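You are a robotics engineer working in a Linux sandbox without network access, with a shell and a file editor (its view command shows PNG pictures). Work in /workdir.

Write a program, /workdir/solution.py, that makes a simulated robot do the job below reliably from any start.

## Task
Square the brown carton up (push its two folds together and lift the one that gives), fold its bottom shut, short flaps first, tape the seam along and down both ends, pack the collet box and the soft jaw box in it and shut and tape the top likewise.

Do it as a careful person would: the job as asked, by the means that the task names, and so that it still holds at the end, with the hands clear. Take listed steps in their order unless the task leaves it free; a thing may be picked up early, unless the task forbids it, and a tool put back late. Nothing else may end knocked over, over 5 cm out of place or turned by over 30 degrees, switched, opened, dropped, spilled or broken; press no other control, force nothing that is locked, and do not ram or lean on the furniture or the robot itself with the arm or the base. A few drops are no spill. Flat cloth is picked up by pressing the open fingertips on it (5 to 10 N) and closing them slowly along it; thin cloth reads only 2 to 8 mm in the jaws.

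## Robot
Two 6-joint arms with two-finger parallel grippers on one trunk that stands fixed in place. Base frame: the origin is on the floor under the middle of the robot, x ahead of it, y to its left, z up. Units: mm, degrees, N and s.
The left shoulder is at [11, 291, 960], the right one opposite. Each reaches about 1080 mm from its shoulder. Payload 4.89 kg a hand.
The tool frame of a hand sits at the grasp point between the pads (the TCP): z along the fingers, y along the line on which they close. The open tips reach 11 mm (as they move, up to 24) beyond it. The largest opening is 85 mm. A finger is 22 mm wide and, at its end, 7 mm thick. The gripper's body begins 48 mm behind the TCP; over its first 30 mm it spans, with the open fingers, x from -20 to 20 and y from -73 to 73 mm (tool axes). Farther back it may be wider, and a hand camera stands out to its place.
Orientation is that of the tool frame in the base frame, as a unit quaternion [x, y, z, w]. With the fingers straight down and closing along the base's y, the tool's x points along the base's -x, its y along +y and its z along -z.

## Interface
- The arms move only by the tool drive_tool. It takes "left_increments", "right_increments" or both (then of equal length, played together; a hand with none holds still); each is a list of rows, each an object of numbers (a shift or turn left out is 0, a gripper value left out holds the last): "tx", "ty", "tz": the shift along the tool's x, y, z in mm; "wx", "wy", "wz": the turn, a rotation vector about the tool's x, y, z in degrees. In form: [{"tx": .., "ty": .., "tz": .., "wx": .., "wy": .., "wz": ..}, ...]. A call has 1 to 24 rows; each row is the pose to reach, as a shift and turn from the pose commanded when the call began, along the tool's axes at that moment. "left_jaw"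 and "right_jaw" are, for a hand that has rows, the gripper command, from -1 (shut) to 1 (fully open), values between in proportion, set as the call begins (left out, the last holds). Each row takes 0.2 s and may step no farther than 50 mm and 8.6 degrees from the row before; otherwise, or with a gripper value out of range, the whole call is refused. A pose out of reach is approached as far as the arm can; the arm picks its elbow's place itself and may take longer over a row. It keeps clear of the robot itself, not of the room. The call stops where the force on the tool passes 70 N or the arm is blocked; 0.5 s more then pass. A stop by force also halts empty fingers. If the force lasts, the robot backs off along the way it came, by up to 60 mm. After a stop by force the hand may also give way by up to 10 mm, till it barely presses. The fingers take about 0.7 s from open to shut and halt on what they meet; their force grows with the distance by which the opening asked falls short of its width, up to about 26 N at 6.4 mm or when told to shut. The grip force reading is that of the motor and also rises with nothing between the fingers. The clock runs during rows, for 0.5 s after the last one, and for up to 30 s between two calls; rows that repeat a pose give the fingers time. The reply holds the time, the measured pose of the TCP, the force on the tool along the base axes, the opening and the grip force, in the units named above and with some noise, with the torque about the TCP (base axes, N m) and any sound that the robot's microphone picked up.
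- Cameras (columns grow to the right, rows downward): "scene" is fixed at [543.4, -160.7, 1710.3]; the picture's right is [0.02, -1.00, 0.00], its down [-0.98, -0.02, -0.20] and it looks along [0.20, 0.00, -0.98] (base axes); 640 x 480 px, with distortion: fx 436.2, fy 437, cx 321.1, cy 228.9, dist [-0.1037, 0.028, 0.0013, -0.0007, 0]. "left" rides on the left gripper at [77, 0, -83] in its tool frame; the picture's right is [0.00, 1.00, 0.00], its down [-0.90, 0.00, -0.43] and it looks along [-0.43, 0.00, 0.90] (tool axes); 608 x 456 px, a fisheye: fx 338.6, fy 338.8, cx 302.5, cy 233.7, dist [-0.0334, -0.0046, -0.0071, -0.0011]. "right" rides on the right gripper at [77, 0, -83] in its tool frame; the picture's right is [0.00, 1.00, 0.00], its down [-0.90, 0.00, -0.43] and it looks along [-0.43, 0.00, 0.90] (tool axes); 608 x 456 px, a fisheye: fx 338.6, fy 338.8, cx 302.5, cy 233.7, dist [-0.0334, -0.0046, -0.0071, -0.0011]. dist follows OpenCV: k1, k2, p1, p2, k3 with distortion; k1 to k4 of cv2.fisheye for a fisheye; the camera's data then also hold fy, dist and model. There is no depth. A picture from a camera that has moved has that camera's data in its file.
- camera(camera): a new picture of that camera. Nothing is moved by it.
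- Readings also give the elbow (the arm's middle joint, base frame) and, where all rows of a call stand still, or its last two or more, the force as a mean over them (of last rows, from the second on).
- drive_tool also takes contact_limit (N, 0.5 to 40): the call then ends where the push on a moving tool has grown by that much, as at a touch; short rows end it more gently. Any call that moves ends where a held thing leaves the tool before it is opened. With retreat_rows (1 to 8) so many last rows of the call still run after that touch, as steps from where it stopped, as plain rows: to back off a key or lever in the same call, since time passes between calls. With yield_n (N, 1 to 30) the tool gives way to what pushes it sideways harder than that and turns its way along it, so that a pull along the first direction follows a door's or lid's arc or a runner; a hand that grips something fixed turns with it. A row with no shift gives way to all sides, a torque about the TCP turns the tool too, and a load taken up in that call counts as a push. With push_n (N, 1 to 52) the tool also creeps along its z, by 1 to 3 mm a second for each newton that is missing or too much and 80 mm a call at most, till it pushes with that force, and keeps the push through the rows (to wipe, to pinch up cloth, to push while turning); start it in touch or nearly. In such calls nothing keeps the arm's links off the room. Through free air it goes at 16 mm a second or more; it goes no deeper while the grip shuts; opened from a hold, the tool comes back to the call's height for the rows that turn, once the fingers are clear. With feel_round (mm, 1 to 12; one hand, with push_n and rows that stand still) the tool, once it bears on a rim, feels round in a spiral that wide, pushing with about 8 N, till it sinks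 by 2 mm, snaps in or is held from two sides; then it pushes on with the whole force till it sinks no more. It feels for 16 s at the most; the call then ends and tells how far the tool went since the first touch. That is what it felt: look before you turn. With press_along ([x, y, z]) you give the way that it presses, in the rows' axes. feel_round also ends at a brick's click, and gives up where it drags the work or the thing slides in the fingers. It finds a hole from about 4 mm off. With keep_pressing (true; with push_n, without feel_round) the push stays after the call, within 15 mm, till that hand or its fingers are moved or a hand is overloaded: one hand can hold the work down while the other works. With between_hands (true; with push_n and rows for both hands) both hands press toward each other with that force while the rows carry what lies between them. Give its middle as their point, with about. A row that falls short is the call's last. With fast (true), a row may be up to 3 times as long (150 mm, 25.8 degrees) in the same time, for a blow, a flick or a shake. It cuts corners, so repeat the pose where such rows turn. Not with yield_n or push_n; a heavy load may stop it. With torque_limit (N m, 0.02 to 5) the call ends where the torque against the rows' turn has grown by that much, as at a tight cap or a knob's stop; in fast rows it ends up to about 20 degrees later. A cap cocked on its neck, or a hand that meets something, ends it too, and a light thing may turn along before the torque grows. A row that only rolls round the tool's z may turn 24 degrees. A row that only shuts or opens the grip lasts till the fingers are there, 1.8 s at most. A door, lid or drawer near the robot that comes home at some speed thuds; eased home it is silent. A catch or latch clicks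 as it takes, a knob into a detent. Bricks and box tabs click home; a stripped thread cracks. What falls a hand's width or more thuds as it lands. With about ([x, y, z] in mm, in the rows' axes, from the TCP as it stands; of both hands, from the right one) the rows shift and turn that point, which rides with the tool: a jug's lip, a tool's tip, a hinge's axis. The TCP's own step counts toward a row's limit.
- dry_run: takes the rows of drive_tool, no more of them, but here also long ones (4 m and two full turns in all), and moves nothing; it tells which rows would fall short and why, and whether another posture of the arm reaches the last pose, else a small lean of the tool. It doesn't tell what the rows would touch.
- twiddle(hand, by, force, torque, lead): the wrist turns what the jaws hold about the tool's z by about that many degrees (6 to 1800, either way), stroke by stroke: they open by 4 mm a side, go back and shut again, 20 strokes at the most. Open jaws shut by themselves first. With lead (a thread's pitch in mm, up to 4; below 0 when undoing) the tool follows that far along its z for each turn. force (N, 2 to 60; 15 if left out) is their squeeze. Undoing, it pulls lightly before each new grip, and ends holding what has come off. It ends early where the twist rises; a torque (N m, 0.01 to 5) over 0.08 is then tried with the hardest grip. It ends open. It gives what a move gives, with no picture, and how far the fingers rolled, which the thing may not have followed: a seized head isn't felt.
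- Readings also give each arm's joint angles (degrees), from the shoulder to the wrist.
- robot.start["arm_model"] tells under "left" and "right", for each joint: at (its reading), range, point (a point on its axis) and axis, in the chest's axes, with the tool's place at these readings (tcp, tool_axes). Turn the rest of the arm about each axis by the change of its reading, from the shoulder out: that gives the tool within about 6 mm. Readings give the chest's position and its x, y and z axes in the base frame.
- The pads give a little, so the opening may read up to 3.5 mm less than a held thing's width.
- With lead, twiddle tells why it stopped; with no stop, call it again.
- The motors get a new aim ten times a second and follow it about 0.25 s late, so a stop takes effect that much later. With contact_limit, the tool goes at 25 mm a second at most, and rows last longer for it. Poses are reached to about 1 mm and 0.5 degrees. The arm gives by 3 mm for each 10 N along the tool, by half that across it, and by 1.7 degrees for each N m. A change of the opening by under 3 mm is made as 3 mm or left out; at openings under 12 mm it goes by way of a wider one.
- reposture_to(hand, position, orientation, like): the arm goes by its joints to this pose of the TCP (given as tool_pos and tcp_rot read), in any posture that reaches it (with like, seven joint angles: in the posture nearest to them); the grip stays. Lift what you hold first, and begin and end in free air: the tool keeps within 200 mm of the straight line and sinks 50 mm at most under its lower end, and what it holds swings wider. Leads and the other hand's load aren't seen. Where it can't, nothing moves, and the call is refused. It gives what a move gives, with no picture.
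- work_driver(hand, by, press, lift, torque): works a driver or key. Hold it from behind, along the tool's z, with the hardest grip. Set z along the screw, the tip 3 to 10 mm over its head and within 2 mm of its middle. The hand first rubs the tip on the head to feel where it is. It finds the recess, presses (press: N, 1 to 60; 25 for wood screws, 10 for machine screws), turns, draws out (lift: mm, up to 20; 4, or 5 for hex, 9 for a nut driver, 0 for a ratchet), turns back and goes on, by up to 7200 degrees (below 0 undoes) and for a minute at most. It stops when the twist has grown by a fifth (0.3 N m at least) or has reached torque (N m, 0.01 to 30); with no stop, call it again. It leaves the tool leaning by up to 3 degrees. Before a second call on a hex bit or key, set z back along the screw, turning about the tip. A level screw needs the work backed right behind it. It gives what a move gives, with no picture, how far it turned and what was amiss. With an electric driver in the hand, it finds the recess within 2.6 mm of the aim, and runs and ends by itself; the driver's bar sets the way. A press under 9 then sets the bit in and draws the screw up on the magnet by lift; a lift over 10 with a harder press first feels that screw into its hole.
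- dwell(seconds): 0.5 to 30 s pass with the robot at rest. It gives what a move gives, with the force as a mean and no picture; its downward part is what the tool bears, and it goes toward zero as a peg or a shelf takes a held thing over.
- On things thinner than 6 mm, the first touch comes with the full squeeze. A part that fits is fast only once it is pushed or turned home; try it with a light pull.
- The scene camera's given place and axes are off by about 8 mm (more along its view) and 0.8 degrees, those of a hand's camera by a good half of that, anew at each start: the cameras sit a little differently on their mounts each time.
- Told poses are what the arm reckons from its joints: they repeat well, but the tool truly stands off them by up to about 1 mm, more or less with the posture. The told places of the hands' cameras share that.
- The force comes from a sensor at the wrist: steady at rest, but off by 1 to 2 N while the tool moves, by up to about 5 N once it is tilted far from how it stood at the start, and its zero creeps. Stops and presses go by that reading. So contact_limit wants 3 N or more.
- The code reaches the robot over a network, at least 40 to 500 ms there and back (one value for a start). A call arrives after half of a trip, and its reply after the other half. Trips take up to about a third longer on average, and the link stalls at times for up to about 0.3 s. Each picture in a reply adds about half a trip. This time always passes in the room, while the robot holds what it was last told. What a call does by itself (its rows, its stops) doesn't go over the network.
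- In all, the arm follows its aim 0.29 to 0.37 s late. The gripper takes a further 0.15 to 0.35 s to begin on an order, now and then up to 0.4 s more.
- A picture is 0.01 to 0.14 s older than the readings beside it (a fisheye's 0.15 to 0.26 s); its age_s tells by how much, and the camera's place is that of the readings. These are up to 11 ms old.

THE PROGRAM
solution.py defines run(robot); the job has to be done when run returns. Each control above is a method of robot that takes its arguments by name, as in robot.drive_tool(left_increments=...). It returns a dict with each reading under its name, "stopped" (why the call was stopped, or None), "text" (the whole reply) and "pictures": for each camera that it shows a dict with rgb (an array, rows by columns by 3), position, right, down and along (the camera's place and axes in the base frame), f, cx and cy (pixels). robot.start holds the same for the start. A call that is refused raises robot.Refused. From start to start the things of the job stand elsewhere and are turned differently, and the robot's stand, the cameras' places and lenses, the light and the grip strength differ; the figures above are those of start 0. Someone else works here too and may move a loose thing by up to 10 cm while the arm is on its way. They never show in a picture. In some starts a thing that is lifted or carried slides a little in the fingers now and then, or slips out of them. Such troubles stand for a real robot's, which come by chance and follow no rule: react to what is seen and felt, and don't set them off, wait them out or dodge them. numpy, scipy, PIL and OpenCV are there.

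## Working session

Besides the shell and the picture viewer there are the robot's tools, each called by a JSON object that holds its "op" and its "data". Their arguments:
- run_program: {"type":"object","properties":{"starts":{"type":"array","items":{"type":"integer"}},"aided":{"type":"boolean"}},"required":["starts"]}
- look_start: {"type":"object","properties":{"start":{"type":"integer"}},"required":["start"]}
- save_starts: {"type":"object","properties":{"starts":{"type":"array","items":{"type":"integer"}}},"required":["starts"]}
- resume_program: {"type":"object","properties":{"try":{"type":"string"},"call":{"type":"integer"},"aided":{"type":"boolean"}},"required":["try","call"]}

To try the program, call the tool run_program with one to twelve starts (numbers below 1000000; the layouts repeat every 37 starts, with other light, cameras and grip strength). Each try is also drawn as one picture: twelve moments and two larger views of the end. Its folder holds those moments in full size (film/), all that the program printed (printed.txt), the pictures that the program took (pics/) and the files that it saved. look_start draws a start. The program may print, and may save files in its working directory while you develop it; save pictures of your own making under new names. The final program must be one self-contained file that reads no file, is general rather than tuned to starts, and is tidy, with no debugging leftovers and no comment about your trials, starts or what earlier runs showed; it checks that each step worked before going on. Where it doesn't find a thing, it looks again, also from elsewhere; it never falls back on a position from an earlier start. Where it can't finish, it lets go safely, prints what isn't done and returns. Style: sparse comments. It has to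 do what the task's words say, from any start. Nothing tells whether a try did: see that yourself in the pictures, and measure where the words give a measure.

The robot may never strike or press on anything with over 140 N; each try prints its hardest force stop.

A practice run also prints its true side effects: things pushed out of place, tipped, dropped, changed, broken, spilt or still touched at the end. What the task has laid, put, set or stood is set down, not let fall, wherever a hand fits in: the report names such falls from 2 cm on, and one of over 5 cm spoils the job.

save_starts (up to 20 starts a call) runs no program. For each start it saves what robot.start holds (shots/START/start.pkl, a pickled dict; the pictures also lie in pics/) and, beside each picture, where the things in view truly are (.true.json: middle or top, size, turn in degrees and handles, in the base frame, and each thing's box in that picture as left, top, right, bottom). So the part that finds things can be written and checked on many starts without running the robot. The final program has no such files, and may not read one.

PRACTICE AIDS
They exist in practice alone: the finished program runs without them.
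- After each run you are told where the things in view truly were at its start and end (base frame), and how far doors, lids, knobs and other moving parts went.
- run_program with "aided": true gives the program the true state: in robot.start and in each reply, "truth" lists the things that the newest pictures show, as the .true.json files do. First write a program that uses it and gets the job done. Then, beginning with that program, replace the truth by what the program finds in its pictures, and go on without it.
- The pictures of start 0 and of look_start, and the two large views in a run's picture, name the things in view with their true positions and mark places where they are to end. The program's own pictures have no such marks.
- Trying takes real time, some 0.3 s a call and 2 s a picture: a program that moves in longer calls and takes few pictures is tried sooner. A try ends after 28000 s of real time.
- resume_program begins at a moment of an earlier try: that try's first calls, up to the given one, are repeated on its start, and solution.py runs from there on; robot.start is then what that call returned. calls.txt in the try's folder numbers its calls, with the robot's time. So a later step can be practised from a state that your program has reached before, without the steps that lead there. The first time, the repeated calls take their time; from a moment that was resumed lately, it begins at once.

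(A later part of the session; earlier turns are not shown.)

```bash
cd /workdir; ls dev; wc -l dev/*.py; ls runs | tail -20
```

```text
base.py
body.py
cam.py
dbg.py
e1.py
e10.py
e11.py
e12.py
e13.py
e14.py
e15.py
e16.py
e17.py
e18.py
e19.py
e2.py
e20.py
e21.py
e3.py
e4.py
e5.py
e6.py
e7.py
e8.py
e9.py
ex.py
find.py
job.py
job_old.py
kin.py
lib0.py
mk.sh
mkx.sh
mock.py
off.py
plan.py
poses.py
sheet.py
t.py
tail.py
tools.py
vision.py
x1.py
x2.py
x3.py
x4.py
   257 dev/base.py
    15 dev/body.py
    26 dev/cam.py
    28 dev/dbg.py
    20 dev/e1.py
    12 dev/e10.py
    21 dev/e11.py
    23 dev/e12.py
    20 dev/e13.py
    16 dev/e14.py
    21 dev/e15.py
    31 dev/e16.py
    26 dev/e17.py
    22 dev/e18.py
    12 dev/e19.py
    22 dev/e2.py
    10 dev/e20.py
    26 dev/e21.py
    11 dev/e3.py
    26 dev/e4.py
    21 dev/e5.py
    22 dev/e6.py
    18 dev/e7.py
    24 dev/e8.py
    21 dev/e9.py
    44 dev/ex.py
   118 dev/find.py
   696 dev/job.py
   639 dev/job_old.py
    28 dev/kin.py
    69 dev/lib0.py
    97 dev/mock.py
     7 dev/off.py
     1 dev/plan.py
    60 dev/poses.py
    14 dev/sheet.py
    18 dev/t.py
    22 dev/tail.py
    20 dev/tools.py
   271 dev/vision.py
    12 dev/x1.py
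    16 dev/x2.py
    22 dev/x3.py
    26 dev/x4.py
  2931 total
027_start21
028_start21
029_start21
030_start21
031_start21
032_start21
033_start21
034_start21
035_start21
036_start21
037_start21
038_start21
039_start21
040_start21
041_start21
042_start21
043_start100
043_start103
043_start110
043_start60
```

```bash
cd /workdir; cat dev/base.py
```

```text
import re
from typing import NamedTuple

import numpy as np
import cv2
from scipy.spatial.transform import Rotation

UP = np.array([0., 0., 1.])
HANDS = ('left', 'right')
SIDES = {'left': -1, 'right': 1}
TIP = 23.5          # shut fingertips beyond the TCP


class Trouble(Exception):
    pass


# ---------------------------------------------------------------- geometry

def unit(v):
    v = np.asarray(v, float)
    return v / np.linalg.norm(v)


def cosd(a):
    return np.cos(np.radians(a))


def sind(a):
    return np.sin(np.radians(a))


def heading(yaw):
    return np.array([cosd(yaw), sind(yaw), 0.])


def wrap(angle, period=360):
    return (angle + period / 2) % period - period / 2


def turn(axis, angle):
    return Rotation.from_rotvec(unit(axis) * np.radians(angle)).as_matrix()


def axes(z, x):
    z = unit(z)
    x = unit(x - z * (x @ z))
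    return np.column_stack([x, np.cross(z, x), z])


def leaning(side, lean):
    """Tool axes with the wrist leaning toward `side` and the camera on that side."""
    return axes(-UP * cosd(lean) - side * sind(lean), side * cosd(lean) - UP * sind(lean))


def placed(point, R, offset):
    """The pose that puts the tool point `offset` at `point`."""
    return np.asarray(point, float) - R @ np.asarray(offset, float), R


def shifted(pose, by):
    return pose[0] + by, pose[1]


def compose(A, B):
    return A[0] + A[1] @ B[0], A[1] @ B[1]


def inverse(A):
    return -A[1].T @ A[0], A[1].T


def backed(pose, by):
    return pose[0] - pose[1][:, 2] * by, pose[1]


def angle_between(A, B):
    return np.degrees(Rotation.from_matrix(A.T @ B).magnitude())


# ---------------------------------------------------------------- kinematics

MIRROR = np.diag([1., -1., 1.])
SHOULDER = np.array([60., -420., 960.])
UPPER, FORE, SIDE, WRIST, HAND = 425., 392., 134., 100., 242.
LIMITS = np.array([[-170, 170], [-95, 112], [2, 164], [-66, 273], [0, 170], [-175, 175]], float)


def solve(hand, pose):
    """Joint angles, the stretch from shoulder to wrist, and the points of the arm."""
    p, R = pose
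    if hand == 'left':
        p, R = MIRROR @ p, MIRROR @ R @ MIRROR
    z = R[:, 2]
    w = p - HAND * z - SHOULDER
    q1 = np.arctan2(w[1], w[0]) - np.arcsin(min(1., SIDE / np.hypot(w[0], w[1])))
    out = np.array([np.cos(q1), np.sin(q1), 0.])
    side = np.cross(UP, out)
    link = unit(np.cross(z, side) + 1e-9)
    w1 = w - WRIST * link
    stretch = np.hypot(w1 @ out, w1[2])
    q3 = np.arccos(np.clip((stretch ** 2 - UPPER ** 2 - FORE ** 2) / (2 * UPPER * FORE), -1, 1))
    q2 = np.arctan2(w1 @ out, w1[2]) - np.arctan2(FORE * np.sin(q3), UPPER + FORE * np.cos(q3))
    q4 = q2 + q3 + np.pi / 2 - np.arctan2(link @ out, link[2])
    q5 = np.arccos(np.clip(z @ side, -1, 1))
    q6 = np.arctan2(R[:, 0] @ np.cross(link, z), -R[:, 0] @ link)
    q = np.degrees([q1, q2, q3, q4, q5, q6])
    q[3] = wrap(q[3] - 103.5) + 103.5
    elbow = UPPER * (out * np.sin(q2) + UP * np.cos(q2))
    points = SHOULDER + np.array([138 * side, elbow + 138 * side, elbow + 7 * side, w1 - 127 * side,
                                  w1, w, w + WRIST * z, w + HAND * z])
    return q, stretch, points @ MIRROR if hand == 'left' else points


def tool_axes(hand, q):
    out = heading(q[0])
    side = np.cross(UP, out)
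    pitch = q[1] + q[2] + 90 - q[3]
    link = out * sind(pitch) + UP * cosd(pitch)
    z = cosd(q[4]) * side + sind(q[4]) * np.cross(side, link)
    R = axes(z, -cosd(q[5]) * link + sind(q[5]) * np.cross(link, z))
    return MIRROR @ R @ MIRROR if hand == 'left' else R


def slack(hand, pose):
    """Positive where the arm reaches the pose; about degrees or mm to spare."""
    q, stretch, _ = solve(hand, pose)
    return min((q - LIMITS[:, 0]).min(), (LIMITS[:, 1] - q).min(), q[4] - 8, UPPER + FORE - 2 - stretch)


def raised(hand, pose, height):
    """The pose taken up to a height, and drawn toward the shoulder if it is out of reach there."""
    p = pose[0] + UP * max(0., height - pose[0][2])
    toward = unit((SHOULDER * [1, SIDES[hand], 1] - p) * [1, 1, 0])
    options = [(p + toward * back, pose[1]) for back in range(0, int(p[2] - pose[0][2]) + 1, 10)]
    return next((option for option in options if slack(hand, option) > 5), options[0])


def swing(hand, start, goal):
    """A straight path whose turn follows the joints, so that none passes its end."""
    qa, qb = solve(hand, start)[0], solve(hand, goal)[0]
    n = int(max(np.abs(qb - qa)[3:].max() / 12, angle_between(start[1], goal[1]) / 12)) + 1
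    return [(start[0] + (goal[0] - start[0]) * s, tool_axes(hand, qa + (qb - qa) * s))
            for s in np.arange(1, n) / n] + [goal]


# ---------------------------------------------------------------- the arms

class Arms:
    def __init__(self, robot):
        self.robot = robot
        self.read = dict(robot.start)
        self.aim = {h: self.pose(h) for h in HANDS}
        self.zero = {h: np.zeros(3) for h in HANDS}
        self.heard = ''

    def pose(self, hand):
        return (np.array(self.read[hand + '_tool_pos'], float),
                Rotation.from_quat(self.read[hand + '_tcp_rot']).as_matrix())

    def point(self, hand, offset):
        p, R = self.pose(hand)
        return p + R @ np.asarray(offset, float)

    def force(self, hand):
        return np.array(self.read[hand + '_force'], float) - self.zero[hand]

    def width(self, hand):
        return float(self.read[hand + '_width'])

    def wait(self, seconds=.5):
        self.read.update(self.robot.dwell(seconds=seconds))

    def tare(self, *hands):
        self.wait()
        for h in hands:
            self.zero[h] = np.array(self.read[h + '_force'], float)

    def picture(self, camera):
        self.read.update(self.robot.camera(camera=camera))
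        return self.read['pictures'][camera]

    def rows(self, paths, step, twist):
        at = dict(self.aim)
        rows = {h: [] for h in paths}
        for i in range(max(len(p) for p in paths.values())):
            to = {h: p[min(i, len(p) - 1)] for h, p in paths.items()}
            n = max(max(np.linalg.norm(to[h][0] - at[h][0]) / step, angle_between(at[h][1], to[h][1]) / twist)
                    for h in paths)
            n = int(n - 1e-6) + 1
            for h in paths:
                spin = Rotation.from_matrix(at[h][1].T @ to[h][1]).as_rotvec()
                rows[h] += [(at[h][0] + (to[h][0] - at[h][0]) * s, at[h][1] @ Rotation.from_rotvec(spin * s).as_matrix())
                            for s in np.arange(1, n + 1) / n]
                at[h] = to[h]
        return rows

    def move(self, left=None, right=None, step=30., twist=7., jaws=None, carrying=(), **options):
        """Drives through poses; jaws are openings in mm. False if a touch, or the loss of what is carried, ended it."""
        paths = {h: p if isinstance(p, list) else [p] for h, p in zip(HANDS, (left, right)) if p is not None}
        rows = self.rows(paths, step, twist)
        while any(rows.values()):
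            call = dict(options)
            for h in rows:
                p0, R0 = self.aim[h]
                call[h + '_increments'] = [
                    dict(zip(('tx', 'ty', 'tz', 'wx', 'wy', 'wz'), map(float, [
                        *(R0.T @ (p - p0)), *Rotation.from_matrix(R0.T @ R).as_rotvec(degrees=True)])))
                    for p, R in rows[h][:24]]
                if jaws and h in jaws:
                    call[h + '_jaw'] = float(np.clip(jaws[h] / 42.5 - 1, -1, 1))
            reply = self.robot.drive_tool(**call)
            self.read.update(reply)
            self.heard += ' ' + (reply.get('heard') or '')
            DEBUG(self, reply)
            if reply['stopped']:
                self.settle(*HANDS)
                lost = 'left the tool' in reply['stopped']
                if 'as much as was asked' in reply['stopped'] or lost and any(h + ' hand' in reply['stopped'] for h in carrying):
                    return False
                if not lost:
                    raise Trouble('a move was stopped')
                done = max(int(re.search(r'row (\d+)', reply['stopped']).group(1)) - 1, 0)
                rows = self.rows({h: rows[h][done:] for h in rows}, step, twist)
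                continue
            for h in rows:
                self.aim[h], rows[h] = rows[h][:24][-1], rows[h][24:]
                if any(key.startswith(h + ' hand') for key in reply):
                    miss = np.linalg.norm(self.pose(h)[0] - self.aim[h][0]) + angle_between(self.pose(h)[1], self.aim[h][1])
                    if miss > 10:
                        self.settle(h)
                        raise Trouble(f'the {h} arm fell short')
        return True

    def settle(self, *hands):
        self.aim.update({h: self.pose(h) for h in hands})

    def grip(self, rows=3, **jaws):
        self.move(jaws=jaws, **{h: [self.aim[h]] * rows for h in jaws})

    def travel(self, height, jaws=None, carrying=(), **goals):
        """Up to `height`, across and down to the goals."""
        paths = {}
        self.settle(*goals)
        for h, goal in goals.items():
            a, b = raised(h, self.aim[h], height), raised(h, goal, height)
            paths[h] = a, swing(h, a, b), goal
        n = max(len(p[1]) for p in paths.values())
        paths = {h: [a] + [mid[(i * len(mid)) // n] for i in range(n)] + [goal] for h, (a, mid, goal) in paths.items()}
        return self.move(jaws=jaws, step=45., twist=8., carrying=carrying, **paths)

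    def come_down(self, height, jaws, **goals):
        """Travels to above the goals and lowers the hands gently."""
        self.travel(height, jaws, **{h: raised(h, goal, height) for h, goal in goals.items()})
        if not self.move(step=5, contact_limit=8, **goals):
            raise Trouble('a hand met something on its way down')
        self.tare(*goals)
```

```bash
cd /workdir; sed -n 1,360p dev/job.py
```

```text
# ---------------------------------------------------------------- one pass of the tape gun

class Taping:
    """Gun poses are the roller's place along and above the middle of the seam, and the handle's angle."""

    def __init__(self, job):
        self.job, self.arms = job, job.arms
        self.a, self.v = job.carton.ways
        self.top = job.carton.centre + UP * ON_BOTTOM
        self.angle = READY_ANGLE

    def gun(self, along, height, angle):
        return compose(gun_upright(self.top + self.a * along + UP * height, -self.a, angle), self.job.gun_grip)

    def roller(self):
        gun = compose(self.arms.pose('right'), inverse(self.job.gun_grip))
        return np.array([self.a, self.v, UP]) @ (gun[0] + gun[1] @ ROLLER - self.top)

    def move(self, *points, step=8, **options):
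        self.angle = points[-1][2]
        done = self.arms.move(right=[self.gun(*p) for p in points], step=step, twist=5, carrying=['right'], **options)
        SAY(self.job, f"{np.array(points[-1])} {self.roller()} w{self.arms.width('right')} {self.arms.heard[-30:]}")
        if not self.job.holds_gun():
            raise Trouble('the tape gun slipped out')
        return done

    def bear_on_end(self, side, height, angle, hold):
        """Feels for an end wall and presses the roller on it. Returns where it touches and where to keep it."""
        self.arms.tare('right')
        if self.move((side * 102, height, angle), contact_limit=4):
            raise Trouble('the roller did not meet the end of the carton')
        wall = self.roller()[0]
        for depth in (3.5, 4.7, 6):
            self.move((wall - side * depth, height, angle), left=hold, step=3)
            if side * self.arms.force('right') @ self.a > 4:
                break
        return wall, wall - side * depth

    def up_right_end(self):
        hold = placed(self.top - self.a * 65 - UP * 4, leaning(-self.a, 25), [11, 0, 18])
        self.arms.come_down(self.top[2] + 90, {'left': 62}, left=shifted(hold, UP * 55))
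        self.arms.move(left=hold, step=6)
        self.move((135, -46, 135), step=20)
        wall, x = self.bear_on_end(1, -46, 135, hold)
        self.move((x, -12, 135))
        self.move((wall - 1.5, -5.5, 110), (wall - 1.5, 2, 90), (wall - 4.5, 6.5, 75), (wall - 10.5, 8, 68),
                  (82, 7, 66), (45, 7, 66))
        return wall - LONG - 15

    def along_seam(self, middle):
        """The left hand makes way and holds the carton at its far edge. Returns its pose there."""
        arms, a = self.arms, self.a
        hold = placed(self.top - a * 40 + self.v * 58 - UP * 5, leaning(self.v, 40), [11, 0, TIP])
        lifted = shifted(arms.aim['left'], UP * 30)
        off, over = shifted(lifted, UP * 20 - a * 30), shifted(hold, UP * 45 - a * 30)
        arms.move(left=[lifted, off] + swing('left', off, over) + [shifted(hold, UP * 30)], jaws={'left': 0})
        self.job.see_grip()
        self.move((45, 7, 66), left=hold)
        self.move((0, 7, 62), (-50, 7, 55), (middle - 97, 7, 45))
        self.move((middle - 113, 9, 40), (middle - 125, 2, 32), (middle - 125, -7, 24))
        return hold

    def down_left_end(self, hold):
        self.job.see_grip()
        wall, _ = self.bear_on_end(-1, -7, 24, hold)
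        self.move((wall - 7, -7, 24), (wall - 7, -22, 24))      # the roller would catch on the wall's upper edge
        wall, x = self.bear_on_end(-1, -22, 24, hold)
        self.move((x, -49, 24))
        self.arms.heard = ''
        for angle, gap in ((56, .5), (60, -1), (63, -2)):       # tips the blade onto the wall
            if 'snap' not in self.arms.heard:
                self.move((wall - gap, -45, 44), (wall - gap, -45, angle))

    def leave(self):
        self.arms.settle('left')
        self.arms.move(left=shifted(self.arms.aim['left'], UP * 35), step=10)
        if self.job.holds_gun():
            x, _, height = self.roller()
            x += 30 * np.sign(x) * (height < 0)
            angle = np.clip(self.angle, 50, READY_ANGLE)
            over = [(0, 45, 75)] if x < 0 else []
            self.move((x, height, self.angle), (x, 45, angle), *over, (220, 45, READY_ANGLE), step=35)

    def run(self):
        try:
            self.down_left_end(self.along_seam(self.up_right_end()))
        finally:
            self.leave()


# ---------------------------------------------------------------- the job

class Job:
    def __init__(self, robot):
        self.arms = Arms(robot)
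        self.mounts = {camera: np.zeros(6) for camera in ('scene',) + HANDS}
        self.carton = self.table = self.leaflet = self.spot = None
        self.boxes, self.packed = {}, {}
        self.gun = self.gun_home = self.gun_grip = None

    # ------------------------------------------------------------ looking

    def view(self, camera):
        return View(camera, self.arms.picture(camera), self.mounts)

    def passing(self):
        """A height at which the empty hands pass over the carton."""
        return max(self.carton.top + 45 if self.carton else 0, TABLE + 210)

    def view_from(self, hand, pose):
        self.arms.travel(self.passing(), jaws={hand: 85}, **{hand: pose})
        self.arms.wait()
        return self.view(hand)

    def go_home(self, *hands):
        away = [h for h in hands if np.linalg.norm(self.arms.aim[h][0] - HOME[h][0]) > 10]
        if away:
            self.arms.travel(self.passing(), jaws={h: 85 for h in away}, **{h: HOME[h] for h in away})

    def search(self, finder, what, hands=HANDS):
        """Looks from above, then with the hands from several places."""
        self.go_home(*hands)
        found = finder(self.view('scene'))
        for hand in hands:
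            spots = ((950, -400), (900, -150), (700, -250)) if hand == 'right' else ((600, 250), (550, 0), (750, 50))
            for spot in spots:
                if found is None:
                    self.go_home(*(h for h in hands if h != hand))
                    found = finder(self.view_from(hand, above(hand, spot, 200, 330)))
        if found is None:
            raise Trouble(f'the {what} is not in sight')
        return found

    def calibrate(self):
        """Finds the cameras' true mounts from views of the flat carton."""
        self.mounts.update({camera: np.zeros(6) for camera in self.mounts})
        guess = self.search(find_flat, 'carton')
        views = []
        for hand, yaws in (('left', (135, 225, 315)), ('right', (225, 135, 45))):
            views += [self.view_from(hand, above(hand, guess.xy, yaw, 190)) for yaw in yaws]
            self.go_home(hand)
        views.append(self.view('scene'))
        pose, agree, against = fit(views, flat_carton, [*guess.xy, guess.yaw], [50, 50, 20], 'brown', cameras=tuple(self.mounts))
        LOG(self, 'calibrate', pose, agree, against)
        if agree < 300 or against > .06:
            raise Trouble('the views of the carton disagree')
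        self.carton = Carton(pose[:2], pose[2])
        return views[-1]

    def survey(self):
        scene = self.calibrate()
        self.table, self.leaflet = find_table(scene) or self.search(find_table, 'table')
        for name in BOXES:
            self.boxes[name] = find_box(scene, name) or self.search(lambda view: find_box(view, name), name)
        self.gun = find_gun(scene)
        if self.gun is None:
            self.gun = self.search(find_gun, 'tape gun')
        self.spot = self.work_spot()
        LOG(self, 'survey', self.spot, self.gun)

    def from_leaflet(self, point):
        return 1e3 if self.leaflet is None else -inside(self.leaflet, point)

    def work_spot(self):
        a, v = level(WORK_YAW)[:2, :2].T
        gun = np.array([compose(lying_gun(*self.gun), (np.array([x, y, 0.]), np.eye(3)))[0][:2]
                        for x, y in ((-150, 8), (-80, 8), (0, -50), (38, -64), (76, -50), (141, 40))])

        def cost(p):
            beside = (gun - p)[np.abs((gun - p) @ v) < 140] @ a
            lacks = (135 - inside(self.table, p), 245 - self.from_leaflet(p), 300 - beside.min(initial=1e3),
                     np.linalg.norm(p + a * 150 - SHOULDER[:2]) - 800)
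            return np.linalg.norm(p - BEST_SPOT) + np.maximum(lacks, 0) @ [12, 6, 6, 3]
        return min((BEST_SPOT + a * i + v * j for i in range(-160, 61, 10) for j in range(-200, 101, 5)), key=cost)

    def end_views(self, hands, over):
        poses = {}
        for h in hands:
            out = SIDES[h] * self.carton.ways[0]
            options = [(np.array([*self.carton.xy, over]) + out * (175 - 5 * k), leaning(out, 12 - k)) for k in range(13)]
            poses[h] = next((pose for pose in options if slack(h, pose) > 6), options[-1])
        self.arms.travel(over, jaws={h: 85 for h in hands}, **poses)
        self.arms.wait()
        return [self.view(h) for h in hands]

    def see_carton(self, hands=HANDS, others=()):
        """Fits the opened carton, as it should be or as one of the `others`, to views of its ends."""
        def best(fits):
            return max(fits, key=lambda f: f[1] * (1 - 1.5 * f[2]))

        guesses = [self.carton, *others]
        for attempt in range(4):
            views = self.end_views(hands, max(g.top for g in guesses) + 45)
            carton, agree, against = best(g.fitted(views) for g in guesses)
            if agree < 30 * len(views) or against > .2:
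                LOG(self, 'poor', carton.xy, carton.yaw, agree, against)
                near = best(guesses[0]._replace(xy=self.carton.xy + [i, j]).fitted(views, 20.)
                            for i in range(-80, 81, 40) for j in range(-80, 81, 40))[0]
                carton, agree, against = best([(carton, agree, against)] + [g._replace(xy=near.xy, yaw=near.yaw).fitted(views) for g in guesses])
            LOG(self, 'carton', carton.turns, np.array([*carton.xy, carton.yaw, carton.corner, *carton.upper]), agree, against)
            if agree >= 30 * len(views) and against <= .3:
                moved, self.carton = np.linalg.norm(carton.xy - self.carton.xy), carton
                if moved < 60:
                    return views
            elif attempt:
                self.carton = self.carton._replace(xy=self.search(find_opened, 'carton', hands))
            guesses = [g._replace(xy=self.carton.xy, yaw=self.carton.yaw) for g in guesses]
        raise Trouble('the carton is not as it should be')

    # ------------------------------------------------------------ the boxes

    def see_box(self, name):
        for attempt in range(3):
            found = find_box(self.view_from('left', above('left', self.boxes[name][0], 225 - 45 * attempt, 170)), name)
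            LOG(self, name, found, truth(self.arms).get(name, {}).get('centre'))
            if found:
                self.boxes[name] = found
                return
            self.boxes[name] = self.search(lambda view: find_box(view, name), name)
        raise Trouble(f'the {name} is not seen from near')

    def take_box(self, name):
        """Lifts a box by its middle, a little off the table. Returns the hand's pose where it took it."""
        arms = self.arms
        for _ in range(4):
            self.see_box(name)
            (x, y, yaw), size = self.boxes[name]
            grips = [upright(np.array([x, y, TABLE + size[2] - 3]) - heading(way) * 8, way) for way in (yaw, yaw + 180)]
            grip = max(grips, key=lambda g: min(slack('left', g), 25) + min(self.from_leaflet(g[0] + g[1][:, 0] * 100), 50))
            arms.travel(TABLE + 110, jaws={'left': size[1] + 16}, left=backed(grip, 40))
            if arms.move(left=grip, step=10, contact_limit=6):
                arms.grip(5, left=0)
                arms.move(left=backed(grip, 48), step=15)
                SAY(self, f"took {arms.width('left')}")
                if abs(arms.width('left') - size[1] + 1.5) < 5:
                    return grip
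                self.set_down(grip, 85)
            arms.move(left=backed(grip, 90))
        raise Trouble(f'the {name} could not be taken')

    def set_down(self, pose, opening):
        """Lowers what the left hand holds till it bears, and lets go."""
        self.arms.move(left=shifted(pose, -UP * 8), step=4, contact_limit=4)
        self.arms.grip(4, left=opening)

    def aside(self, point):
        """How far a box at this point would stay clear of the carton's and the hands' room."""
        a, v = level(WORK_YAW)[:2, :2].T
        d = point - self.spot
        start, goal = self.carton.xy, self.spot + a * WIDE
        swept = min(np.linalg.norm(point - start - (goal - start) * s) for s in np.linspace(0, 1, 8))
        return min(np.linalg.norm(d) - 260, max(-385 - d @ a, abs(d @ v) - 135), swept - 265)

    def parking_spot(self, name):
        a, v = level(WORK_YAW)[:2, :2].T
        other = next(pose[:2] for n, (pose, _) in self.boxes.items() if n != name)

        def cost(p):
            lacks = (70 - inside(self.table, p), 70 - inside(self.table, p + v * 100), 115 - self.from_leaflet(p),
                     125 - np.linalg.norm(p - other), 15 - self.aside(p), 10 - slack('left', upright([*p, TABLE + 40], 180)))
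            return np.linalg.norm(p - self.boxes[name][0][:2]) + np.maximum(lacks, 0) @ [40, 10, 20, 20, 15, 40]
        return min((self.spot + a * i + v * j for i in range(-520, -150, 15) for j in range(-150, 400, 15)), key=cost)

    def park_box(self, name):
        """Sets a box aside, carrying it low and round the leaflet."""
        arms, v = self.arms, heading(WORK_YAW + 90)
        spot = self.parking_spot(name)
        for _ in range(4):
            grip = self.take_box(name)
            size = self.boxes[name][1]
            down = upright([*(spot + v[:2] * 8), grip[0][2]], WORK_YAW - 90)
            front = 1e4 if self.leaflet is None else (self.leaflet[:, 0] @ v[:2]).min() - 140
            via = [shifted(pose, v * min(front - pose[0] @ v, 0) + UP * 48) for pose in (grip, down)]
            if arms.move(left=via[:1] + swing('left', *via) + [backed(down, 48), backed(down, 12)],
                         step=35, twist=8, carrying=['left']):
                self.set_down(down, size[1] + 16)
            self.boxes[name] = np.array([*arms.aim['left'][0][:2], WORK_YAW - 90]), size
            arms.move(left=backed(arms.aim['left'], 70))
            self.see_box(name)
            LOG(self, 'parked', name, self.boxes[name][0], spot)
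            if self.aside(self.boxes[name][0][:2]) > min(self.aside(spot) - 15, 0):
                return
        raise Trouble(f'the {name} stays in the way')

    def make_room(self):
        self.go_home('right')
        for name in sorted(BOXES, key=lambda n: -self.aside(self.boxes[n][0][:2])):
            if self.aside(self.boxes[name][0][:2]) < 0:
                self.park_box(name)

    # ------------------------------------------------------------ squaring

    def see_flat(self):
        for attempt in range(3):
            found = find_flat(self.view_from('right', above('right', self.carton.xy, 225 - 45 * attempt, 230)))
            self.carton = found or self.search(find_flat, 'carton')
            if found:
                return
        raise Trouble('the flat carton is not seen from near')

    def slide_flat(self):
        """Drags the flat carton to the work spot under the right fingertips."""
        arms = self.arms
        self.go_home('left')
        for _ in range(5):
            self.see_flat()
            start, yaw = self.carton[:2]
            goal, spin = self.spot + heading(WORK_YAW)[:2] * WIDE, np.clip(wrap(WORK_YAW - yaw), -90, 90)
            LOG(self, 'flat', start, yaw)
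            if np.linalg.norm(start - goal) < 15 and abs(spin) < 5:
                return
            way = min((yaw + 90, yaw + 270), key=lambda w: abs(wrap(w + spin / 2 - 190)))
            arms.travel(TABLE + 110, jaws={'right': 85}, right=upright([*start, TABLE + 40], way))
            arms.move(right=upright([*start, TABLE + 12], way), step=4, contact_limit=4)
            z = arms.aim['right'][0][2] - 3
            if z > TABLE + 14:
                arms.move(right=[upright([*(start + (goal - start) * s), z], way + spin * t)
                                 for s, t in ((0, 0), (.7, .2), (1, .6), (1, 1))], step=15, twist=4)
                self.carton = Carton(goal, yaw + spin)
            SAY(self, f'dragged {z}')
            arms.move(right=backed(arms.aim['right'], 60))
        raise Trouble('the flat carton does not come to the work spot')

    def lift_fold(self):
        """Pushes the two folds together and lifts the right one past the square, since it springs back."""
        arms, corner, a = self.arms, self.carton.corner, self.carton.ways[0]
        foot = np.array([*self.carton.xy, TABLE]) - a * WIDE * cosd(corner)

        def left(s, h=3., lean=0.):
            return placed(foot + a * s + UP * (h + 22 * sind(lean)), leaning(-a, lean), [-11, 0, TIP])

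        def right(s, h):
            return placed(foot + a * s + UP * h, leaning(a, 0), [-11, 0, TIP])

        def at(angle, squeeze=0.):
            radius = np.interp(angle, (45, 73), (140, 126))
            return {'left': left(squeeze - LONG, 3, np.interp(angle, (30, 40, 70), (0, 10, 50))),
                    'right': right(99 + radius * cosd(angle) - squeeze, max(radius * sind(angle) - 8 * max(cosd(angle), 0), 2))}

        first = corner if corner > 8 else 0
        beside = at(first, -12)
        arms.come_down(TABLE + 60 + 2 * WIDE * sind(corner), {h: 0 for h in HANDS}, **beside)
        if not first:
            arms.move(step=5, **paths([at(0, -4), at(0, 14), at(0, 14)]))
            SAY(self, 'squeezed')
            if min(SIDES[h] * arms.force(h) @ a for h in HANDS) < 10:
                arms.move(step=8, **beside)
                return False
        lift = ((6, 14), (9, 12), (13, 8), (20, 4), (30, 2), *((angle, 0) for angle in (40, 50, 60, 70, 80, 90, 105, 120, 125)))
        arms.move(step=7, **paths([at(angle, squeeze) for angle, squeeze in lift if angle > first]))
        SAY(self, 'lifted')
        arms.wait(SET_TIME)
        arms.move(right=[at(angle)['right'] for angle in (110, 95, 85)], step=12)
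        arms.move(left=[left(-130, 3, 50), left(-200, 30, 50)], right=[right(140, 130), right(160, 190)], step=12)
        self.carton = self.carton._replace(xy=foot[:2], corner=87.)
        return True

    def square(self):
```

```bash
cd /workdir; sed -n 360,700p dev/job.py
```

```text
    def square(self):
        for _ in range(4):
            if self.carton.corner < 8:
                self.slide_flat()
            if self.lift_fold():
                xy, a = self.carton.xy, self.carton.ways[0][:2]
                self.see_carton(others=[self.carton._replace(xy=xy + a * WIDE * cosd(c), corner=c) for c in (2, 25, 45, 65)])
                if abs(self.carton.corner - 90) < 7:
                    return
        raise Trouble('the carton does not stay square')

    # ------------------------------------------------------------ turning

    def handle(self, yaw, turning):
        """Takes the carton between the hands, turns its near side up if asked, and sets it on the work spot."""
        arms, start = self.arms, self.carton
        goal = (start.turned() if turning else start)._replace(xy=self.spot, yaw=yaw)
        first, last = (-55., 35.) if turning else (-15., -15.)
        arms.come_down(start.centre[2] + 60, {h: 60 for h in HANDS}, **pinch(start.centre, start.yaw, first, 45))
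        arms.move(step=8, **paths([pinch(start.centre, start.yaw, first, gap) for gap in (8, 3, -2, -2)]))
        SAY(self, 'pinched')
        if min(SIDES[h] * arms.force(h) @ start.ways[0] for h in HANDS) < 5:
            arms.move(step=8, **pinch(start.centre, start.yaw, first, 45))
            raise Trouble('the hands do not bear on the carton')
        height = TABLE + 155 if turning else start.centre[2] + 12
        steps = [pinch(np.array([*(start.xy + (goal.xy - start.xy) * s), height]), start.yaw + (yaw - start.yaw) * s,
                       first + (last - first) * s, -2) for s in np.linspace(0, 1, 16 if turning else 6)]
        if arms.move(step=14, twist=6, carrying=HANDS, **paths(steps + [pinch(goal.centre + UP * 8, yaw, last, -2)])):
            SAY(self, 'carried')
            arms.move(step=4, **pinch(goal.centre - UP, yaw, last, -2))
            arms.move(step=8, **paths([pinch(goal.centre, yaw, last, gap) for gap in (6, 30)]))
        else:
            arms.move(**{h: shifted(arms.aim[h], SIDES[h] * goal.ways[0] * 40) for h in HANDS})
        arms.move(**pinch(goal.centre + UP * 50, yaw, -15, 40))
        self.carton = goal
        self.see_carton(others=[start._replace(xy=goal.xy)] if turning else ())

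    def turn_to(self, turns):
        for _ in range(8):
            carton = self.carton
            yaw = TURN_YAW if carton.turns < turns else WORK_YAW
            placed_well = abs(carton.yaw - yaw) < 6 and np.linalg.norm(carton.xy - self.spot) < 25
            if placed_well and carton.turns == turns:
                return
            self.handle(yaw, placed_well)
        raise Trouble('the carton does not stand as it should')

    def stand_up(self):
        self.turn_to(1)

    def turn_over(self):
        self.turn_to(3)

    # ------------------------------------------------------------ the flaps

    def at_short_flaps(self, fold, gap=0.):
        a, lean = self.carton.ways[0], np.interp(fold, (110, 165), (25, 10))
        return {h: on_flap(self.carton.centre + s * a * (LONG + BOARD / 2) + UP * (HIGH - 3.5), s * a, fold,
                           leaning(s * a, lean), gap=gap) for h, s in SIDES.items()}

    def at_long_flaps(self, fold, gap=0., radius=52., face=1):
        """The right hand at the near flap, the left at the far one."""
        a, v = self.carton.ways
        return {h: on_flap(self.carton.centre - s * v * (WIDE + BOARD / 2) + UP * (HIGH + .5), -s * v, fold,
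                           leaning(s * a, 30), radius, gap, face) for h, s in SIDES.items()}

    def bend_flaps(self, at, folds, lead=0, **options):
        """Bends two flaps through the folds, the left hand's ahead by `lead`, and lets the creases take a set."""
        arms = self.arms

        def both(fold, gap=0.):
            return {**at(fold, gap), 'left': at(min(fold + lead, max(folds)), gap)['left']}

        steps = [both(fold) for fold in folds]
        arms.come_down(self.carton.centre[2] + ON_FLAPS + 45, {h: 0 for h in HANDS}, **both(folds[0], 20))
        bent = arms.move(step=8, **paths(steps), **options) and min(np.linalg.norm(arms.force(h)) for h in HANDS) > 2
        SAY(self, f'bent {bent}')
        if bent:
            arms.wait(SET_TIME)
        reached = int(np.argmin([np.linalg.norm(step['right'][0] - arms.aim['right'][0]) for step in steps]))
        back = [fold for fold in folds[:reached][::-2] if abs(fold) >= .4 * abs(folds[reached])] or folds[:1]
        arms.move(step=15, **paths([at(fold) for fold in back] + [at(back[-1], 25)]))
        return bent

    def expect(self, near=None, short=None, far=None):
        """Looks at the carton, whose flaps should now rest at these folds."""
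        before = self.carton
        folds = (near, short, far, short)
        self.carton = before._replace(upper=tuple(old if new is None else new for old, new in zip(before.upper, folds)))
        return self.see_carton(others=[before])

    def tuck(self):
        """The right hand holds both short flaps down while the left creases the far flap over them."""
        arms, centre, (a, v) = self.arms, self.carton.centre, self.carton.ways
        hold = upright(centre - v * 35 + UP * (HIGH + 7), self.carton.yaw - 90)
        corner = centre + v * (WIDE + BOARD / 2) - a * (LONG - 11) + UP * HIGH

        def on_corner(fold):
            way = UP * cosd(fold) - v * sind(fold)
            return corner + way * 60, axes(a * cosd(40) - way * sind(40), -a * sind(40) - way * cosd(40))

        first = self.carton.upper[2]
        arms.come_down(centre[2] + ON_FLAPS + 45, {'left': 50, 'right': 85},
                       left=backed(on_corner(first), 50), right=backed(hold, 50))
        arms.move(left=on_corner(first), right=hold, step=8)
        arms.grip(4, left=0)
        SAY(self, f"pinched {arms.width('left')}")
        pinched = abs(arms.width('left') - BOARD) < 2
        if pinched:
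            arms.move(left=[on_corner(fold) for fold in np.linspace(first, 63, 14)], step=10)
        arms.move(right=backed(hold, 110))
        if pinched:
            arms.wait(SET_TIME)
            arms.move(left=[on_corner(fold) for fold in (55, 45, 35)], step=10)
        arms.grip(left=30)
        arms.move(left=backed(arms.aim['left'], 55), step=15)
        self.expect(short=85, far=33)

    def shut(self, short_fold):
        """Short flaps that cannot be bent far enough to stay flat are tucked under the far flap."""
        for attempt in range(4):
            near, right, far, left = self.carton.upper
            if min(near, far) > 42:
                return
            if min(right, left) < 55:
                self.bend_flaps(self.at_short_flaps, range(0, short_fold + 1, short_fold // 15))
                self.expect(short=SPRING * short_fold)
                if min(self.carton.upper[1::2]) < 55:
                    continue
            if attempt or SPRING * short_fold < 85:
                self.tuck()
            near, _, far, _ = self.carton.upper
            lead = 60 if far - near > 15 else 0
            first = int(min(near, far - lead) // 10 * 10)
            if self.bend_flaps(self.at_long_flaps, range(first, 91, 10), lead, contact_limit=16):
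                self.expect(52, 89, 52)
            else:
                self.see_carton()
        if min(self.carton.upper) < 42:
            raise Trouble('the flaps do not fold')

    def fold_bottom(self):
        self.shut(150)

    def fold_top(self):
        self.shut(120)      # farther would meet the boxes

    # ------------------------------------------------------------ packing

    def splay(self):
        """Bends the long flaps outward to make room for the hand."""
        for _ in range(3):
            if max(self.carton.upper[::2]) < -15:
                return
            self.bend_flaps(lambda fold, gap=0.: self.at_long_flaps(fold, gap, 58., -1), range(0, -51, -10))
            self.expect(near=-25, far=-25)
        raise Trouble('the long flaps do not stay open')

    def put_in(self, name):
        """Sets a box down crosswise in the carton, tilted a little to keep the knuckles off the end."""
        arms, centre, (a, v) = self.arms, self.carton.centre, self.carton.ways
        side = -1 if sum(taken.sum() for taken in self.packed.values()) >= 0 else 1
        self.go_home('right')
        grip = self.take_box(name)
        size = self.boxes[name][1]
        middle = centre + a * side * 35 + v * 6 + UP * (size[2] / 2 - FLOOR + 5)
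        down = placed(middle, turn(v, -12 * side) @ leaning(-v, 0), [8, 0, size[2] / 2 - 3])
        over = shifted(down, UP * (FLOOR + ON_FLAPS + 15))
        if arms.travel(over[0][2], left=over, carrying=['left']):
            if arms.move(left=shifted(down, UP * 10), step=8, contact_limit=8, carrying=['left']):
                self.set_down(down, size[1] + 14)
                SAY(self, f"down {arms.aim['left'][0] - down[0]}")
            elif abs(arms.width('left') - size[1]) < 8:
                SAY(self, f"met {arms.aim['left'][0] - down[0]}")
                if arms.travel(over[0][2], left=backed(grip, 12), carrying=['left']):
                    self.set_down(grip, size[1] + 16)
        arms.move(left=shifted(arms.aim['left'], UP * (over[0][2] - arms.aim['left'][0][2])), step=20)

    def see_inside(self):
        view = self.view_from('left', above('left', self.carton.xy, self.carton.yaw - 90, 260))
        keep(self.arms, 'inside', view.data)
        stretches = {name: box_inside(view, name, self.carton) for name in BOXES}
        self.packed = {name: stretch for name, stretch in stretches.items() if stretch is not None}
        LOG(self, 'inside', self.packed)

    def pack(self):
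        self.splay()
        for _ in range(6):
            self.put_in(next(name for name in BOXES if name not in self.packed))
            self.see_carton()
            self.go_home('right')
            self.see_inside()
            if len(self.packed) == len(BOXES):
                return
        raise Trouble('a box is not in the carton')

    # ------------------------------------------------------------ the tape gun

    def see_gun(self):
        for attempt in range(3):
            found = find_gun(self.view_from('right', above('right', self.gun, 200 + 25 * attempt, 200)))
            if found is not None:
                self.gun = found
                LOG(self, 'gun', found, truth(self.arms).get('red tape gun', {}).get('centre'), truth(self.arms).get('red tape gun', {}).get('yaw'))
                return
            self.gun = self.search(find_gun, 'tape gun')
        raise Trouble('the tape gun is not seen from near')

    def holds_gun(self):
        return abs(self.arms.width('right') - HANDLE) < 6

    def grip_handle(self, grip):
        arms = self.arms
        arms.travel(TABLE + 130, jaws={'right': 70}, right=shifted(grip, UP * 50))
        if arms.move(right=grip, step=10, contact_limit=6):
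            arms.grip(5, right=0)
            if self.holds_gun():
                return True
        self.leave_handle()
        return False

    def leave_handle(self):
        self.arms.grip(right=70)
        self.arms.move(right=shifted(backed(self.arms.aim['right'], 25), UP * 50))

    def slide_gun(self, goal):
        """Slides the gun on the table by the end of its handle, which the hand reaches from farther off."""
        end = compose(lying_gun(*self.gun), END_GRIP)
        skew = next((s for s in range(0, 41, 4) if slack('right', (end[0], level(-s) @ end[1])) > 8), 40)
        if self.grip_handle((end[0], level(-skew) @ end[1])):
            self.arms.move(right=compose(lying_gun(*goal), END_GRIP), step=12, twist=3)
            self.leave_handle()
            self.gun = np.array(goal, float)

    def within_reach(self, grip, spare, spread):
        """The pose of the gun, near its home, where the hand reaches this grip."""
        def cost(change):
            pose = self.gun_home + change
            lacks = spare - slack('right', compose(lying_gun(*pose), grip)), 70 - inside(self.table, pose)
            return np.linalg.norm(change / spread) + np.maximum(lacks, 0).sum()
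        return self.gun_home + min((np.array([x, y, spin], float) for x in range(-160, 1, 10) for y in (-30, 0, 30)
                                    for spin in range(-40, 1, 4)), key=cost)

    def gun_path(self, lying):
        """From just off the table to upright beside the carton."""
        a = heading(WORK_YAW)
        lifted = shifted(lying, UP * 60)
        ready = compose(gun_upright(np.array([*self.spot, TABLE + 150]) + a * 220, -a, READY_ANGLE), TAPING_GRIP)
        return [lifted] + swing('right', lifted, ready)

    def see_grip(self):
        """Measures how the gun sits in the hand, from its red hub."""
        view, hand = self.view('right'), self.arms.pose('right')

        def hub(p):
            return blocks(disc(compose(hand, inverse(handle_grip(*p[:3]))), HUB + [0, p[3], 0], HUB_RADIUS, .1))
        p, agree, against = max((fit([view], hub, [GRIP_ALONG, GRIP_LEAN + droop, 1, 2], [10, 10, .7, 4], 'red', None, spacing=8.)
                                 for droop in (2, 12)), key=lambda f: f[1])
        LOG(self, 'grip', p, agree, against, {k: truth(self.arms).get('red tape gun', {}).get(k) for k in ('yaw', 'tilt')})
        if agree > 12:
            self.gun_grip = handle_grip(*p[:3])
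        return agree > 12 and abs(p[0] - GRIP_ALONG) < 20 and abs(p[1] - GRIP_LEAN) < 16

    def take_gun(self):
        for _ in range(6):
            self.see_gun()
            if self.gun_home is None:
                self.gun_home = self.gun
            grip = compose(lying_gun(*self.gun), TAPING_GRIP)
            if slack('right', grip) < 10:
                self.slide_gun(self.within_reach(TAPING_GRIP, 25, [50, 50, 30]))
            elif self.grip_handle(grip):
                self.gun_grip = TAPING_GRIP
                if self.arms.move(right=self.gun_path(grip), step=35, twist=8, carrying=['right']):
                    self.arms.wait()
                    if self.see_grip():
                        return
                self.lay_gun_down()
        raise Trouble('the tape gun could not be taken')

    def lay_gun_down(self):
        arms = self.arms
        lying = compose(lying_gun(*self.gun), self.gun_grip)
        path = self.gun_path(lying)[::-1] + [shifted(lying, UP * 40)]
        if self.holds_gun() and arms.move(right=path, step=35, twist=8, carrying=['right']):
            arms.move(right=shifted(lying, -UP * 6), step=5, contact_limit=5)
            SAY(self, f"laid {arms.aim['right'][0] - lying[0]}")
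        self.leave_handle()

    def tape(self):
        for _ in range(3):
            self.take_gun()
            try:
                self.see_carton(('left',))
                Taping(self).run()
            finally:
                self.lay_gun_down()
                views = self.expect(90, 90, 90)
            for view in views: keep(self.arms, 'taped', view.data)
            if all([tape_shows(view, self.carton) for view in views]):
                return
        raise Trouble('the tape does not cover the seam and both ends')

    def return_gun(self):
        for _ in range(4):
            self.see_gun()
            goal = self.within_reach(END_GRIP, 8, [30, 30, 24])
            if np.linalg.norm(self.gun[:2] - goal[:2]) < 15 and abs(wrap(self.gun[2] - goal[2])) < 5:
                return
            self.slide_gun(goal)
        raise Trouble('the tape gun is not back in its place')

    # ------------------------------------------------------------ the whole

    def withdraw(self):
        """Lets go of what rests on the table and takes both hands out of the way."""
        arms = self.arms
        arms.settle(*HANDS)
        for h in HANDS:
            arms.move(**{h: backed(arms.aim[h], 30)}, step=10)
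        self.go_home(*HANDS)

    def attempt(self, step):
        for tries_left in (2, 1, 0):
            try:
                return step()
            except (Trouble, self.arms.robot.Refused) as trouble:
                LOG(self, 'TROUBLE', trouble)
                if not tries_left:
                    raise
                self.withdraw()
                if self.carton and self.carton.corner > 8:
                    self.see_carton()

    def finish(self):
        self.return_gun()
        self.go_home(*HANDS)
```

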